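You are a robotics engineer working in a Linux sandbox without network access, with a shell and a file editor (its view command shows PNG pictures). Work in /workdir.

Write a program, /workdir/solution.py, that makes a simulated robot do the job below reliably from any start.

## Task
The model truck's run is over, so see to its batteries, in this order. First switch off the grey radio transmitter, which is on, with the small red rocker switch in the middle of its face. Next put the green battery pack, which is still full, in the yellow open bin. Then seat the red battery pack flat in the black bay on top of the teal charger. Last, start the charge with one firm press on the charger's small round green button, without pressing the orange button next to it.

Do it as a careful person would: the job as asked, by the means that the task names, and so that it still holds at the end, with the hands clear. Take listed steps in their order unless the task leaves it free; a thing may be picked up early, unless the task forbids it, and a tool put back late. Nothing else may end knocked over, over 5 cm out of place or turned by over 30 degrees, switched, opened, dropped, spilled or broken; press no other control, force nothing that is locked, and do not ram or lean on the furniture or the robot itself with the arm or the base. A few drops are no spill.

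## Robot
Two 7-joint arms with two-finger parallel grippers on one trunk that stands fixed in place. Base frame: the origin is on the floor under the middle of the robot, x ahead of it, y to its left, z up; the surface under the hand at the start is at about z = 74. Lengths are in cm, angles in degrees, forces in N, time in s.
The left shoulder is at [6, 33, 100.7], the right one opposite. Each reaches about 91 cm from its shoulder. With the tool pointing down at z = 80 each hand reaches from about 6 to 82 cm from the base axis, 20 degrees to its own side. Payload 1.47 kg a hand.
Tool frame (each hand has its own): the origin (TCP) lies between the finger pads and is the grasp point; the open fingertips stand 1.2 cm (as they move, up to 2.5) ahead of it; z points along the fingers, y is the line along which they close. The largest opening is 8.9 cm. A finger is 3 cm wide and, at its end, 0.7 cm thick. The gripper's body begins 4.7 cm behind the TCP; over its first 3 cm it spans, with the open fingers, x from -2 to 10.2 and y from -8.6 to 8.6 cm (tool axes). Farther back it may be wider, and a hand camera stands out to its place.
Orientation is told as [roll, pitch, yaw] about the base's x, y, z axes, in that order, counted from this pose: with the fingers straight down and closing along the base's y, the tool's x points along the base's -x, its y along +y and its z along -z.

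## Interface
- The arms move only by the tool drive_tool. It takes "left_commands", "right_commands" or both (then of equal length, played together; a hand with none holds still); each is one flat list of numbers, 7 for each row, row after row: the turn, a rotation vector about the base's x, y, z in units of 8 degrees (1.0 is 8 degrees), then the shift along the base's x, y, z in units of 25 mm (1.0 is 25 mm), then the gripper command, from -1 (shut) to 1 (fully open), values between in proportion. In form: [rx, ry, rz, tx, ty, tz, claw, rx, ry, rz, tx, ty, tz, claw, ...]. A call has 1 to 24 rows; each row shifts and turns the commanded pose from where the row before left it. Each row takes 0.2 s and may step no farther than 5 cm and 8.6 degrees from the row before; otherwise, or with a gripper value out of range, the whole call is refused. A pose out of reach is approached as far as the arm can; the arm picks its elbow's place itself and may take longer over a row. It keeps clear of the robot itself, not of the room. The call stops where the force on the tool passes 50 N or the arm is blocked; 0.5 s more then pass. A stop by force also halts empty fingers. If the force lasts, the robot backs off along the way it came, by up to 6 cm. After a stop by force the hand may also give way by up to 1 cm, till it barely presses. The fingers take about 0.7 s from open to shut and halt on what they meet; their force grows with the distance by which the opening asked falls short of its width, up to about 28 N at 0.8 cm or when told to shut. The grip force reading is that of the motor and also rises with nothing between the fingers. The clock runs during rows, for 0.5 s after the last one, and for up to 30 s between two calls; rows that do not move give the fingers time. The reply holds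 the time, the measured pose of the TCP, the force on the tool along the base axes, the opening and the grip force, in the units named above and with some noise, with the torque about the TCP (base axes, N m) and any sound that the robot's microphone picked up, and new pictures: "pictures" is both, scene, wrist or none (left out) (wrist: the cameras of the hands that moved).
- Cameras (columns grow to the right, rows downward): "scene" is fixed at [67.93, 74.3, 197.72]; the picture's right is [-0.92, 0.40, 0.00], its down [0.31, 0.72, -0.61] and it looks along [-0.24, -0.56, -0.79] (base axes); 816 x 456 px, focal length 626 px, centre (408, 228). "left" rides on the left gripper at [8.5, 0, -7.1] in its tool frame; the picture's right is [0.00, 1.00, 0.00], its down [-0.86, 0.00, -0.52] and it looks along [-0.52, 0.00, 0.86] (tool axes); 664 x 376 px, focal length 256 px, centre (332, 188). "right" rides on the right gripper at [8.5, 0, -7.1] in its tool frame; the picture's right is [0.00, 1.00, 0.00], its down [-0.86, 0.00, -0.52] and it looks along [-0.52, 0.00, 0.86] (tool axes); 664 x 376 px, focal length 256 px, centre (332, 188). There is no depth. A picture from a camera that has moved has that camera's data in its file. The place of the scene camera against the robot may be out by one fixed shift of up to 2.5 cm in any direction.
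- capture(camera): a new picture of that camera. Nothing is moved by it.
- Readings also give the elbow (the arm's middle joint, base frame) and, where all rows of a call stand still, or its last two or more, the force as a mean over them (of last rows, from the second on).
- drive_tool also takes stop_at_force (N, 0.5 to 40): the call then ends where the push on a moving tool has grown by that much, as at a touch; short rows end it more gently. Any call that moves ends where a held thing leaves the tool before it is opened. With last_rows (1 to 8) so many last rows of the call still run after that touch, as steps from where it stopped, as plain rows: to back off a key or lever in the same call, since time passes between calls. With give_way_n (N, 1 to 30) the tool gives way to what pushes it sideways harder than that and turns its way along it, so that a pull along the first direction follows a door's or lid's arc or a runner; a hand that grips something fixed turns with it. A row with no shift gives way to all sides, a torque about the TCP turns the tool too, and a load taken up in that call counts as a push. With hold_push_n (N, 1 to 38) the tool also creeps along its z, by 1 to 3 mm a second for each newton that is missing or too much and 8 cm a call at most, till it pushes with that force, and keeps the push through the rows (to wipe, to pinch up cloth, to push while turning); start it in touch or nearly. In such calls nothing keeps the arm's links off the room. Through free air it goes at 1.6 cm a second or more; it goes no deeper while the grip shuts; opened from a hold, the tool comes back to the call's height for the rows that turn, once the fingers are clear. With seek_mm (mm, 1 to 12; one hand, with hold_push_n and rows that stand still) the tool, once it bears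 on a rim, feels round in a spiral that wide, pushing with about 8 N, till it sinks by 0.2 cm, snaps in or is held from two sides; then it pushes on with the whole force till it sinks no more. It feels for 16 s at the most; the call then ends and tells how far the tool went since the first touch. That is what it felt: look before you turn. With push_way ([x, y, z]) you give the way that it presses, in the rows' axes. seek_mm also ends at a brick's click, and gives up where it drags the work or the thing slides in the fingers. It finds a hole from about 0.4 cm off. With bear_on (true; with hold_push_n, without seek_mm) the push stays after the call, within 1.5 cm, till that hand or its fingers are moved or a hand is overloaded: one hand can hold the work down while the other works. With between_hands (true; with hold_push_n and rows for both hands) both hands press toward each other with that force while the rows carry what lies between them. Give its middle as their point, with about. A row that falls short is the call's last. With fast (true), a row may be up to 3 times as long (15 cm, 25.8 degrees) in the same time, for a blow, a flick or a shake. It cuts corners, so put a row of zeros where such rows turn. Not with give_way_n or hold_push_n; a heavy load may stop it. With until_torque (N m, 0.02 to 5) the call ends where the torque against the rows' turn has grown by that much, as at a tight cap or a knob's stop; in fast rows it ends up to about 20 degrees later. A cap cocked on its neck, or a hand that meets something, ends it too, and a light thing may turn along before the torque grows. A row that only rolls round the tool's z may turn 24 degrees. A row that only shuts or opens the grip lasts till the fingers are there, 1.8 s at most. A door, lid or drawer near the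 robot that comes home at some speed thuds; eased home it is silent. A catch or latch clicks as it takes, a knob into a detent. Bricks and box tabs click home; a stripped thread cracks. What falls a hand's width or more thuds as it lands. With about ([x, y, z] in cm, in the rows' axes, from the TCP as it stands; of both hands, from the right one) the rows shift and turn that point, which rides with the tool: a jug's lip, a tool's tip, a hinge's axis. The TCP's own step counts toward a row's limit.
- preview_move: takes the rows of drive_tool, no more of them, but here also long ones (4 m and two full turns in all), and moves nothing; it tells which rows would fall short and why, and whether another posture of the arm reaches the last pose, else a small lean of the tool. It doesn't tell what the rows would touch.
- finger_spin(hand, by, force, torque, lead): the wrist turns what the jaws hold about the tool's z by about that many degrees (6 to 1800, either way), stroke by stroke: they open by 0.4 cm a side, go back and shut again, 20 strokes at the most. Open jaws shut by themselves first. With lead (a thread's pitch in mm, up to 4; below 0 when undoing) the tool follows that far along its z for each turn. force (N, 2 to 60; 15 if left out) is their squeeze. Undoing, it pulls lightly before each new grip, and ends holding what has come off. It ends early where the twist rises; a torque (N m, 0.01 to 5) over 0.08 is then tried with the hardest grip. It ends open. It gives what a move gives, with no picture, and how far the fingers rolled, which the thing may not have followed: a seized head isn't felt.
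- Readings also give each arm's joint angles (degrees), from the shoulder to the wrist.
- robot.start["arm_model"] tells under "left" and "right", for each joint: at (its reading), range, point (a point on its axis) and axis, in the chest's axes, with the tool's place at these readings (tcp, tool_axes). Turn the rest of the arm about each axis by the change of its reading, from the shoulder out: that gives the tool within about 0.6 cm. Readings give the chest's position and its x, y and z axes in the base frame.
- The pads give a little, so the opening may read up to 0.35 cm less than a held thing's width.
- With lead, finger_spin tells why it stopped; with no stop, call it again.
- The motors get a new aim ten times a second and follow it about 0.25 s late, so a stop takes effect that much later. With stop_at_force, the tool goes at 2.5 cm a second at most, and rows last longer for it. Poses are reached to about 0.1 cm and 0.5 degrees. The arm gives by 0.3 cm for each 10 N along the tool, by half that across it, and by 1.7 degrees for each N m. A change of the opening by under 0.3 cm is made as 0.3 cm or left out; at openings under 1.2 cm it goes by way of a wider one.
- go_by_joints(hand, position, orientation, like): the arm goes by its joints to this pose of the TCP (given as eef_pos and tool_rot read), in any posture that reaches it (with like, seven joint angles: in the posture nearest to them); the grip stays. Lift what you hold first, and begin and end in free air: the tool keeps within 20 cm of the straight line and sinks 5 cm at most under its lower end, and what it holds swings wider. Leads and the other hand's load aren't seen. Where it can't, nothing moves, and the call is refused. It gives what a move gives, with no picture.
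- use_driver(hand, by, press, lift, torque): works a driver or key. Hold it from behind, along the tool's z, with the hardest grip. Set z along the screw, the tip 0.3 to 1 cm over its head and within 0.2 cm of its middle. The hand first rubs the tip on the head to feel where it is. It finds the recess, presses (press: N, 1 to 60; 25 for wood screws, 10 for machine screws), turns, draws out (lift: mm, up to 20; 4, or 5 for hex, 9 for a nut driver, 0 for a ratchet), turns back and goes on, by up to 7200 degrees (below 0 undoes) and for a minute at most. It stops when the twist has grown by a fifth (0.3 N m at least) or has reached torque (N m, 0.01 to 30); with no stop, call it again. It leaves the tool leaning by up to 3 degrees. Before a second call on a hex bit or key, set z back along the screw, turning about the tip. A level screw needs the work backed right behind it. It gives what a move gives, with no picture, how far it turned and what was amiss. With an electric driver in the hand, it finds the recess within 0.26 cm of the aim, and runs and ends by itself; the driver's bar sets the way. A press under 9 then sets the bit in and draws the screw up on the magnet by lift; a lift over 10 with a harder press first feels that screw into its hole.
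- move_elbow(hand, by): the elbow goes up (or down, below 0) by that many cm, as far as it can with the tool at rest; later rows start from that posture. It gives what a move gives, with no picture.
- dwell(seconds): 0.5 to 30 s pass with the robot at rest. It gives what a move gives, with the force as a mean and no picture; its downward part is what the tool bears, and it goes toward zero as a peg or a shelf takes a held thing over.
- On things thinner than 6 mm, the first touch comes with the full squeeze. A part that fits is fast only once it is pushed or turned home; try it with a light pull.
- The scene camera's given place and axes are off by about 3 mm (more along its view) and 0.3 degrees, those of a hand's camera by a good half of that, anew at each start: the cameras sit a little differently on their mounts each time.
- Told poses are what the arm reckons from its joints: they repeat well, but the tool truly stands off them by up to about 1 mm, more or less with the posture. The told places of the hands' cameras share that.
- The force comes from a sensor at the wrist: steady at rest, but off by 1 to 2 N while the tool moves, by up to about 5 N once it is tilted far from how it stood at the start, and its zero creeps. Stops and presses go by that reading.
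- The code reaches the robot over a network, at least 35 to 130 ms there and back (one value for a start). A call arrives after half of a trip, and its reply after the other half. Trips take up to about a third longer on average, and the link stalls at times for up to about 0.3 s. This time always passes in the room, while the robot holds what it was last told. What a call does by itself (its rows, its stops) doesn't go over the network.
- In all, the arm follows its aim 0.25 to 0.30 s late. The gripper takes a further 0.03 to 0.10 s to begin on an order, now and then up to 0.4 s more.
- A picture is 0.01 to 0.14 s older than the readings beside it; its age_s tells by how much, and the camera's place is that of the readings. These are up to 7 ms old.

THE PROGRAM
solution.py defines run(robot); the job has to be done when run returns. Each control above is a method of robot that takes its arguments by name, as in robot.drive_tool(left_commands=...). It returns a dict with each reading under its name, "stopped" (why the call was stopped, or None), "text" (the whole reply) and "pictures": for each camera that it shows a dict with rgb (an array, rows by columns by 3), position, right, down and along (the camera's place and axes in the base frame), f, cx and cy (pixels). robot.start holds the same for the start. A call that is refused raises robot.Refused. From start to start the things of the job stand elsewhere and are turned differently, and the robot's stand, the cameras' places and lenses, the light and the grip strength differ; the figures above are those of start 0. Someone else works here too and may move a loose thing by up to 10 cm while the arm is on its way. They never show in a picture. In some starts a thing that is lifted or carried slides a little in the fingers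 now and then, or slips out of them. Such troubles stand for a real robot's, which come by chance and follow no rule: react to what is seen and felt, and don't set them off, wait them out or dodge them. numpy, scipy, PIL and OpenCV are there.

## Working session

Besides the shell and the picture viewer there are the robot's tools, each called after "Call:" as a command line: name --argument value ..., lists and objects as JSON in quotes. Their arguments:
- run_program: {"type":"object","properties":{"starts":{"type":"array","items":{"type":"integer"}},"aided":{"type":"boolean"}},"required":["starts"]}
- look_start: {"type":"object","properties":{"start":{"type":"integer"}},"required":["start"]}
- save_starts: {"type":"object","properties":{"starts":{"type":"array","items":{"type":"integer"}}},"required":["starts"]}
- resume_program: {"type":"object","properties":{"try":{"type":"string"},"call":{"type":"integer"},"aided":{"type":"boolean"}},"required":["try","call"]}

Start 0 reads:
clock: 0.0
left_eef_pos: [37.8, 10.16, 110.97]
left_tool_rot: [0.0, 0.0, 0.0]
left_contact_force: [0.0, 0.0, 0.0]
left_ft_torque: [0.0, 0.0, 0.0]
left_width: 8.88
left_gripper_force: 0.0
left_joint angles: [50.0, -16.7, -11.8, 110.2, -3.4, 86.1, -141.2]
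left_elbow: [4.61, 36.41, 130.18]
right_eef_pos: [40.88, -21.68, 108.14]
right_tool_rot: [0.0, 0.0, 0.0]
right_contact_force: [0.0, 0.0, 0.0]
right_ft_torque: [0.0, 0.0, 0.0]
right_width: 8.88
right_gripper_force: 0.1
right_joint angles: [78.4, -34.1, -44.2, 118.4, -23.0, 87.7, -139.4]
right_elbow: [6.9, -46.8, 127.09]
chest position: [-0.0, -0.01, 100.71]
chest axes: [[1.0, -0.0002, 0.0], [0.0002, 1.0, 0.0], [0.0, 0.0, 1.0]]
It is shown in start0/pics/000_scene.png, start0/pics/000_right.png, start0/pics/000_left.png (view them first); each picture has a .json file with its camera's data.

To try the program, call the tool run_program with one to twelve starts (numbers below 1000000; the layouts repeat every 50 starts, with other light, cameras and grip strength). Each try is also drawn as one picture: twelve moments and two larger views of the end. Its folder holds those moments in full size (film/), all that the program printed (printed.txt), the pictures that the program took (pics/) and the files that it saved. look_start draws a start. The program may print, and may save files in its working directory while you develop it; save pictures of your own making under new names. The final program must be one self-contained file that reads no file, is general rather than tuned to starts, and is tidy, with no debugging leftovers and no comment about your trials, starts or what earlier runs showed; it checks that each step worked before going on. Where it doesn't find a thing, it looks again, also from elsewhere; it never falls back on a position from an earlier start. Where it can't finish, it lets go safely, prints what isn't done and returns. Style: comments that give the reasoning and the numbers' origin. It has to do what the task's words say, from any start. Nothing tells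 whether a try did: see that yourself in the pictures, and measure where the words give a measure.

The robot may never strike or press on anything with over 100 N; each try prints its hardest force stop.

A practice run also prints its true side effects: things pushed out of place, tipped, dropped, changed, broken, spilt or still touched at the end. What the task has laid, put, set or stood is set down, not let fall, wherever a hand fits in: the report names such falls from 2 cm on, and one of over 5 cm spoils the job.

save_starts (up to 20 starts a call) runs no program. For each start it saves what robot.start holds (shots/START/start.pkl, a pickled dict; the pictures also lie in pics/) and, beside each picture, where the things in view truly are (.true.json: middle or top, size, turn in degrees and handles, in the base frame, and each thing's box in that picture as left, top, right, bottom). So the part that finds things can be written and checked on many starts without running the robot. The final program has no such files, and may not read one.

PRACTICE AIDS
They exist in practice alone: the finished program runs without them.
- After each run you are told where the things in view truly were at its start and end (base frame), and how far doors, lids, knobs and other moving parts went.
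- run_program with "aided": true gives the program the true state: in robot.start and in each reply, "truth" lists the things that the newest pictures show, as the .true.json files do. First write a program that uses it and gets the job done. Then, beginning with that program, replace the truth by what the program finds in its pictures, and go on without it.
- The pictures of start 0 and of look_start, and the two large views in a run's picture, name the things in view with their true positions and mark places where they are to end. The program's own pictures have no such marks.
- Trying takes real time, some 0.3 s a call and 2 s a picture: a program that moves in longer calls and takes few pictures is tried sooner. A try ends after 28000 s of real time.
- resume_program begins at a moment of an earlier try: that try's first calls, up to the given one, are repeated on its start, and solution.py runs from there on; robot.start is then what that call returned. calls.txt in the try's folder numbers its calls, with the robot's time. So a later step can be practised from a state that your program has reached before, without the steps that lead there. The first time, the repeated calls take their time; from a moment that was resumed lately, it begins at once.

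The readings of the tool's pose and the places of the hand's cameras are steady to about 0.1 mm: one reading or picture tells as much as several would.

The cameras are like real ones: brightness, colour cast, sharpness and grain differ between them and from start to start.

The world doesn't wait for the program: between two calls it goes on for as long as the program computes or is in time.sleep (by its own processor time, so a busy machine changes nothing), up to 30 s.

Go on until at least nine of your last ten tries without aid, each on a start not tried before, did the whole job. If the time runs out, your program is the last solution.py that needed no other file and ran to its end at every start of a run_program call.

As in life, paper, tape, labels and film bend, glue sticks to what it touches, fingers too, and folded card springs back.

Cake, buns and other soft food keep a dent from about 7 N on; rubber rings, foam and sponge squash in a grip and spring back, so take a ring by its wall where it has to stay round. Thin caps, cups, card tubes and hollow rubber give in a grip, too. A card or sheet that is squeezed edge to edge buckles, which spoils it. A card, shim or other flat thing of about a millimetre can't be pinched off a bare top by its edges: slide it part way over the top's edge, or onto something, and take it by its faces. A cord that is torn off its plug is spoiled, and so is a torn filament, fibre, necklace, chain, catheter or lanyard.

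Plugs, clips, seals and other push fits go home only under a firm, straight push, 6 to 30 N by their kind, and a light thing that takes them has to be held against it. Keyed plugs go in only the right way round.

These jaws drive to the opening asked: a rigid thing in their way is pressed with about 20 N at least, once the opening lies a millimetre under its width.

```bash
cd /workdir; ls -laR . | head -50; cat start0/pics/*.json; nproc; python3 -c "import numpy, scipy, cv2, PIL; print(numpy.__version__, scipy.__version__, cv2.__version__, PIL.__version__)"; python3 --version
```

```text
.:
total 16
drwxr-xr-x  4 agent agent 4096 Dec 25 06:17 .
drwxr-xr-x 22 root  root  4096 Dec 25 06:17 ..
drwxr-xr-x  2 agent agent 4096 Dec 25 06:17 pics
drwxr-xr-x  3 agent agent 4096 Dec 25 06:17 start0

./pics:
total 8
drwxr-xr-x 2 agent agent 4096 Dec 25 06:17 .
drwxr-xr-x 4 agent agent 4096 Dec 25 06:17 ..

./start0:
total 12
drwxr-xr-x 3 agent agent 4096 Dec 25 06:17 .
drwxr-xr-x 4 agent agent 4096 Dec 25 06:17 ..
drwxr-xr-x 2 agent agent 4096 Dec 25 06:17 pics

./start0/pics:
total 1260
drwxr-xr-x 2 agent agent   4096 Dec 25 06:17 .
drwxr-xr-x 3 agent agent   4096 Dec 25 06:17 ..
-rw-r--r-- 1 agent agent    194 Jan  1  1970 000_left.json
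-rw-r--r-- 1 agent agent 357180 Jan  1  1970 000_left.png
-rw-r--r-- 1 agent agent    194 Jan  1  1970 000_right.json
-rw-r--r-- 1 agent agent 373674 Jan  1  1970 000_right.png
-rw-r--r-- 1 agent agent    194 Jan  1  1970 000_scene.json
-rw-r--r-- 1 agent agent 530501 Jan  1  1970 000_scene.png
{"position": [29.28, 10.12, 118.06], "right": [0.0007, 1.0, 0.0002], "down": [0.8543, -0.0006, 0.5198], "along": [0.5198, -0.0001, -0.8543], "f": 255.8, "cx": 332.0, "cy": 188.0, "age_s": 0.042}{"position": [32.39, -21.62, 115.27], "right": [0.0001, 1.0, 0.0004], "down": [0.8541, -0.0002, 0.5202], "along": [0.5202, 0.0003, -0.8541], "f": 255.8, "cx": 332.0, "cy": 188.0, "age_s": 0.052}{"position": [67.93, 74.3, 197.72], "right": [-0.9181, 0.3963, 0.0], "down": [0.3129, 0.725, -0.6135], "along": [-0.2431, -0.5633, -0.7897], "f": 626.4, "cx": 408.0, "cy": 228.0, "age_s": 0.039}2
2.3.5 1.16.1 4.12.0 12.3.0
Python 3.13.15
```

View /workdir/start0/pics/000_scene.png

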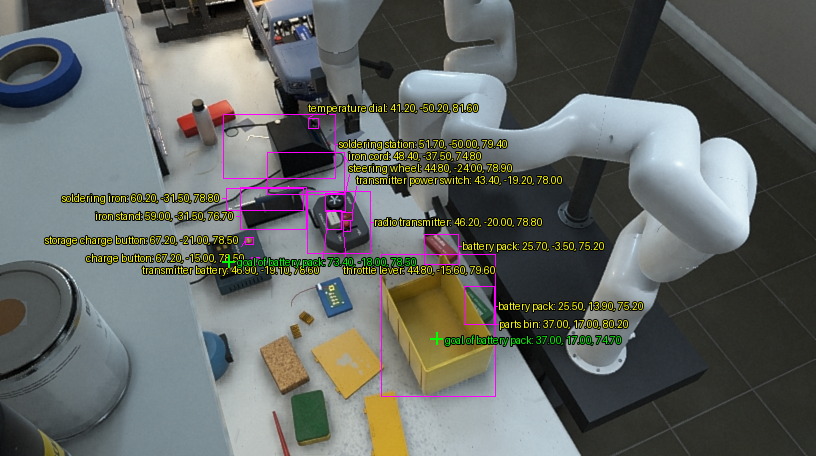

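View /workdir/start0/pics/000_right.png

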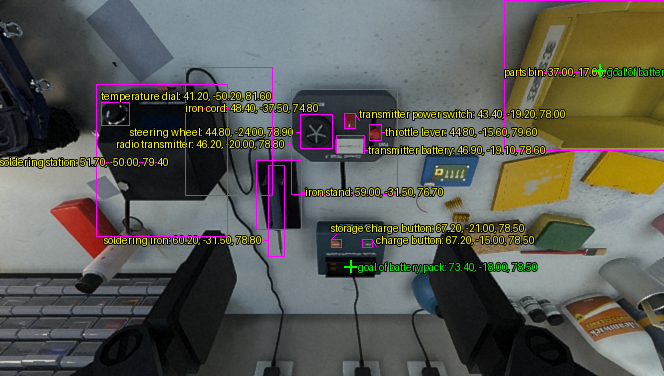

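View /workdir/start0/pics/000_left.png

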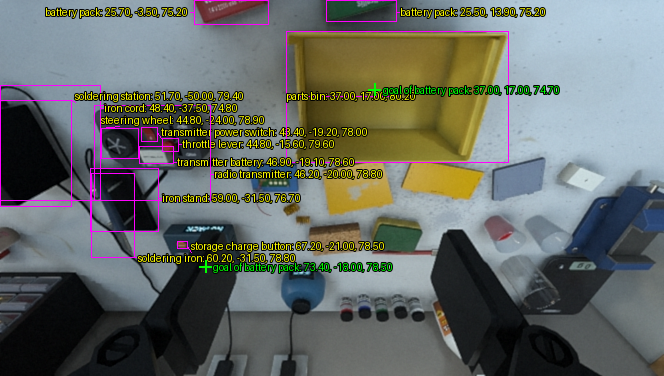

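Call:
save_starts --starts '[0,1,2,3,4,5,6,7,8,9,10,11,12,13,14,15,16,17,18,19]'

```text
shots/0: start.pkl, pics/000_scene.true.json, pics/000_right.true.json, pics/000_left.true.json
shots/1: start.pkl, pics/000_scene.true.json, pics/000_right.true.json, pics/000_left.true.json
shots/2: start.pkl, pics/000_scene.true.json, pics/000_right.true.json, pics/000_left.true.json
shots/3: start.pkl, pics/000_scene.true.json, pics/000_right.true.json, pics/000_left.true.json
shots/4: start.pkl, pics/000_scene.true.json, pics/000_right.true.json, pics/000_left.true.json
shots/5: start.pkl, pics/000_scene.true.json, pics/000_right.true.json, pics/000_left.true.json
shots/6: start.pkl, pics/000_scene.true.json, pics/000_right.true.json, pics/000_left.true.json
shots/7: start.pkl, pics/000_scene.true.json, pics/000_right.true.json, pics/000_left.true.json
shots/8: start.pkl, pics/000_scene.true.json, pics/000_right.true.json, pics/000_left.true.json
shots/9: start.pkl, pics/000_scene.true.json, pics/000_right.true.json, pics/000_left.true.json
shots/10: start.pkl, pics/000_scene.true.json, pics/000_right.true.json, pics/000_left.true.json
shots/11: start.pkl, pics/000_scene.true.json, pics/000_right.true.json, pics/000_left.true.json
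shots/12: start.pkl, pics/000_scene.true.json, pics/000_right.true.json, pics/000_left.true.json
shots/13: start.pkl, pics/000_scene.true.json, pics/000_right.true.json, pics/000_left.true.json
shots/14: start.pkl, pics/000_scene.true.json, pics/000_right.true.json, pics/000_left.true.json
shots/15: start.pkl, pics/000_scene.true.json, pics/000_right.true.json, pics/000_left.true.json
shots/16: start.pkl, pics/000_scene.true.json, pics/000_right.true.json, pics/000_left.true.json
shots/17: start.pkl, pics/000_scene.true.json, pics/000_right.true.json, pics/000_left.true.json
shots/18: start.pkl, pics/000_scene.true.json, pics/000_right.true.json, pics/000_left.true.json
shots/19: start.pkl, pics/000_scene.true.json, pics/000_right.true.json, pics/000_left.true.json
```

```bash
cd /workdir; ls -R shots | head -40; cat shots/0/pics/*.true.json
```

```text
shots:
0
1
10
11
12
13
14
15
16
17
18
19
2
3
4
5
6
7
8
9

shots/0:
pics
start.pkl

shots/0/pics:
000_left.json
000_left.png
000_left.true.json
000_right.json
000_right.png
000_right.true.json
000_scene.json
000_scene.png
000_scene.true.json

shots/1:
pics
start.pkl
{"time_s": 0.0, "things": [{"name": "transmitter power switch", "centre": [43.4, -19.2, 78.0], "moves": "turns", "axis": [0.0, 1.0, 0.0], "pivot": [43.4, -19.2, 77.8], "now": 12.0, "shut_open": [-12.0, 12.0], "box": [141, 127, 157, 141]}, {"name": "battery pack", "centre": [25.5, 13.9, 75.2], "size": [9.0, 3.4, 2.4], "yaw": -77.0, "tilt": 0, "foot_top_z": [74.0, 76.4], "box": [326, 0, 396, 21]}, {"name": "parts bin", "centre": [37.0, 17.0, 80.2], "size": [15.0, 23.5, 12.5], "yaw": 0.0, "tilt": 0, "foot_top_z": [74.0, 86.5], "handles": [[37.0, 5.5, 80.5]], "box": [286, 31, 508, 162]}, {"name": "battery pack", "centre": [25.7, -3.5, 75.2], "size": [9.0, 3.4, 2.4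], "yaw": 105.0, "tilt": 0, "foot_top_z": [74.0, 76.4], "box": [194, 0, 268, 24]}, {"name": "charger bay", "top": [73.4, -18.0, 78.5], "size": [9.5, 3.9], "yaw": -90.0}, {"name": "charge button", "centre": [67.2, -15.0, 78.5], "moves": "slides", "axis": [0.0, 0.0, -1.0], "now": -0.0, "shut_open": [0.0, 0.3]}, {"name": "throttle lever", "centre": [44.8, -15.6, 79.6], "moves": "slides", "axis": [1.0, 0.0, 0.0], "now": -0.0, "shut_open": [-2.2, 2.2], "box": [162, 138, 178, 151]}, {"name": "steering wheel", "centre": [44.8, -24.0, 78.9], "handles": [[44.8, -24.0, 79.0]], "moves": "turns", "axis": [0.0, 0.0, 1.0], "pivot": [44.8, -24.0, 78.5], "now": -0.0, "shut_open": [-35.0, 35.0], "box": [101, 128, 138, 158]}, {"name": "transmitter battery", "centre": [46.9, -19.1, 78.6], "size": [4.1, 2.3, 1.6], "yaw": -90.0, "tilt": 0, "foot_top_z": [77.8, 79.4], "box": [139, 146, 173, 163]}, {"name": "radio transmitter", "centre": [46.2, -20.0, 78.8], "size": [15.9, 12.8, 9.7], "yaw": -90.0, "tilt": 0, "foot_top_z": [74.0, 83.7], "box": [94, 105, 210, 200]}, {"name": "soldering iron", "centre": [60.2, -31.5, 78.8], "size": [2.2, 19.1, 2.1], "yaw": -90.0, "tilt": 3, "foot_top_z": [77.3, 80.4], "box": [91, 173, 134, 257]}, {"name": "iron cord", "centre": [48.4, -37.5, 74.8], "corners": [[58.8, -38.0, 74.2], [50.6, -31.5, 78.3], [37.0, -40.5, 74.8], [37.4, -42.2, 75.9]], "top_z": 78.3, "box": [0, 85, 100, 200]}, {"name": "soldering station", "centre": [51.7, -50.0, 79.4], "size": [19.1, 25.8, 10.8], "yaw": -90.0, "tilt": 0, "foot_top_z": [74.0, 84.8], "box": [0, 100, 71, 206]}, {"name": "temperature dial", "centre": [41.2, -50.2, 81.6], "handles": [[41.1, -50.2, 81.8]], "moves": "turns", "axis": [0.75, 0.0, -0.66], "pivot": [41.8, -50.2, 81.1], "now": 0.0, "shut_open": [0.0, 240.0]}, {"name":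 "iron stand", "centre": [59.0, -31.5, 76.7], "size": [7.0, 15.0, 5.4], "yaw": -90.0, "tilt": 0, "foot_top_z": [74.0, 79.4], "box": [90, 168, 158, 231]}, {"name": "storage charge button", "centre": [67.2, -21.0, 78.5], "moves": "slides", "axis": [0.0, 0.0, -1.0], "now": -0.0, "shut_open": [0.0, 0.3], "box": [177, 241, 187, 248]}]}{"time_s": 0.0, "things": [{"name": "transmitter power switch", "centre": [43.4, -19.2, 78.0], "moves": "turns", "axis": [0.0, 1.0, 0.0], "pivot": [43.4, -19.2, 77.8], "now": 12.0, "shut_open": [-12.0, 12.0], "box": [344, 113, 355, 128]}, {"name": "battery pack", "centre": [25.5, 13.9, 75.2], "size": [9.0, 3.4, 2.4], "yaw": -77.0, "tilt": 0, "foot_top_z": [74.0, 76.4]}, {"name": "parts bin", "centre": [37.0, 17.0, 80.2], "size": [15.0, 23.5, 12.5], "yaw": 0.0, "tilt": 0, "foot_top_z": [74.0, 86.5], "handles": [[37.0, 5.5, 80.5]], "box": [504, 0, 664, 150]}, {"name": "battery pack", "centre": [25.7, -3.5, 75.2], "size": [9.0, 3.4, 2.4], "yaw": 105.0, "tilt": 0, "foot_top_z": [74.0, 76.4]}, {"name": "charger bay", "top": [73.4, -18.0, 78.5], "size": [9.5, 3.9], "yaw": -90.0}, {"name": "charge button", "centre": [67.2, -15.0, 78.5], "moves": "slides", "axis": [0.0, 0.0, -1.0], "now": -0.0, "shut_open": [0.0, 0.3], "box": [362, 239, 372, 247]}, {"name": "throttle lever", "centre": [44.8, -15.6, 79.6], "moves": "slides", "axis": [1.0, 0.0, 0.0], "now": -0.0, "shut_open": [-2.2, 2.2], "box": [369, 124, 381, 140]}, {"name": "steering wheel", "centre": [44.8, -24.0, 78.9], "handles": [[44.8, -24.0, 79.0]], "moves": "turns", "axis": [0.0, 0.0, 1.0], "pivot": [44.8, -24.0, 78.5], "now": -0.0, "shut_open": [-35.0, 35.0], "box": [300, 114, 332, 148]}, {"name": "transmitter battery", "centre": [46.9, -19.1, 78.6], "size": [4.1, 2.3, 1.6], "yaw": -90.0, "tilt":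 0, "foot_top_z": [77.8, 79.4], "box": [336, 135, 364, 153]}, {"name": "radio transmitter", "centre": [46.2, -20.0, 78.8], "size": [15.9, 12.8, 9.7], "yaw": -90.0, "tilt": 0, "foot_top_z": [74.0, 83.7], "box": [291, 89, 397, 194]}, {"name": "soldering iron", "centre": [60.2, -31.5, 78.8], "size": [2.2, 19.1, 2.1], "yaw": -90.0, "tilt": 3, "foot_top_z": [77.3, 80.4], "box": [268, 165, 284, 256]}, {"name": "iron cord", "centre": [48.4, -37.5, 74.8], "corners": [[58.8, -38.0, 74.2], [50.6, -31.5, 78.3], [37.0, -40.5, 74.8], [37.4, -42.2, 75.9]], "top_z": 78.3, "box": [185, 67, 272, 195]}, {"name": "soldering station", "centre": [51.7, -50.0, 79.4], "size": [19.1, 25.8, 10.8], "yaw": -90.0, "tilt": 0, "foot_top_z": [74.0, 84.8], "box": [96, 84, 227, 236]}, {"name": "temperature dial", "centre": [41.2, -50.2, 81.6], "handles": [[41.1, -50.2, 81.8]], "moves": "turns", "axis": [0.75, 0.0, -0.66], "pivot": [41.8, -50.2, 81.1], "now": 0.0, "shut_open": [0.0, 240.0], "box": [101, 102, 129, 125]}, {"name": "iron stand", "centre": [59.0, -31.5, 76.7], "size": [7.0, 15.0, 5.4], "yaw": -90.0, "tilt": 0, "foot_top_z": [74.0, 79.4], "box": [256, 160, 301, 229]}, {"name": "storage charge button", "centre": [67.2, -21.0, 78.5], "moves": "slides", "axis": [0.0, 0.0, -1.0], "now": -0.0, "shut_open": [0.0, 0.3], "box": [331, 239, 341, 247]}]}{"time_s": 0.0, "things": [{"name": "transmitter power switch", "centre": [43.4, -19.2, 78.0], "moves": "turns", "axis": [0.0, 1.0, 0.0], "pivot": [43.4, -19.2, 77.8], "now": 12.0, "shut_open": [-12.0, 12.0], "box": [342, 212, 352, 220]}, {"name": "battery pack", "centre": [25.5, 13.9, 75.2], "size": [9.0, 3.4, 2.4], "yaw": -77.0, "tilt": 0, "foot_top_z": [74.0, 76.4], "box": [464, 286, 494, 324]}, {"name": "parts bin", "centre": [37.0, 17.0, 80.2], "size":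 [15.0, 23.5, 12.5], "yaw": 0.0, "tilt": 0, "foot_top_z": [74.0, 86.5], "handles": [[37.0, 5.5, 80.5]], "box": [381, 254, 495, 396]}, {"name": "battery pack", "centre": [25.7, -3.5, 75.2], "size": [9.0, 3.4, 2.4], "yaw": 105.0, "tilt": 0, "foot_top_z": [74.0, 76.4], "box": [424, 234, 458, 264]}, {"name": "charger bay", "top": [73.4, -18.0, 78.5], "size": [9.5, 3.9], "yaw": -90.0}, {"name": "charge button", "centre": [67.2, -15.0, 78.5], "moves": "slides", "axis": [0.0, 0.0, -1.0], "now": -0.0, "shut_open": [0.0, 0.3], "box": [251, 257, 259, 264]}, {"name": "throttle lever", "centre": [44.8, -15.6, 79.6], "moves": "slides", "axis": [1.0, 0.0, 0.0], "now": -0.0, "shut_open": [-2.2, 2.2], "box": [343, 220, 350, 231]}, {"name": "steering wheel", "centre": [44.8, -24.0, 78.9], "handles": [[44.8, -24.0, 79.0]], "moves": "turns", "axis": [0.0, 0.0, 1.0], "pivot": [44.8, -24.0, 78.5], "now": -0.0, "shut_open": [-35.0, 35.0], "box": [325, 193, 345, 211]}, {"name": "transmitter battery", "centre": [46.9, -19.1, 78.6], "size": [4.1, 2.3, 1.6], "yaw": -90.0, "tilt": 0, "foot_top_z": [77.8, 79.4], "box": [326, 210, 341, 229]}, {"name": "radio transmitter", "centre": [46.2, -20.0, 78.8], "size": [15.9, 12.8, 9.7], "yaw": -90.0, "tilt": 0, "foot_top_z": [74.0, 83.7], "box": [307, 191, 370, 253]}, {"name": "soldering iron", "centre": [60.2, -31.5, 78.8], "size": [2.2, 19.1, 2.1], "yaw": -90.0, "tilt": 3, "foot_top_z": [77.3, 80.4], "box": [226, 188, 303, 210]}, {"name": "iron cord", "centre": [48.4, -37.5, 74.8], "corners": [[58.8, -38.0, 74.2], [50.6, -31.5, 78.3], [37.0, -40.5, 74.8], [37.4, -42.2, 75.9]], "top_z": 78.3, "box": [267, 152, 344, 194]}, {"name": "soldering station", "centre": [51.7, -50.0, 79.4], "size": [19.1, 25.8, 10.8], "yaw": -90.0, "tilt": 0, "foot_top_z": [74.0, 84.8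], "box": [223, 114, 335, 178]}, {"name": "temperature dial", "centre": [41.2, -50.2, 81.6], "handles": [[41.1, -50.2, 81.8]], "moves": "turns", "axis": [0.75, 0.0, -0.66], "pivot": [41.8, -50.2, 81.1], "now": 0.0, "shut_open": [0.0, 240.0], "box": [308, 118, 318, 128]}, {"name": "iron stand", "centre": [59.0, -31.5, 76.7], "size": [7.0, 15.0, 5.4], "yaw": -90.0, "tilt": 0, "foot_top_z": [74.0, 79.4], "box": [240, 187, 306, 229]}, {"name": "storage charge button", "centre": [67.2, -21.0, 78.5], "moves": "slides", "axis": [0.0, 0.0, -1.0], "now": -0.0, "shut_open": [0.0, 0.3], "box": [245, 237, 253, 244]}]}
```

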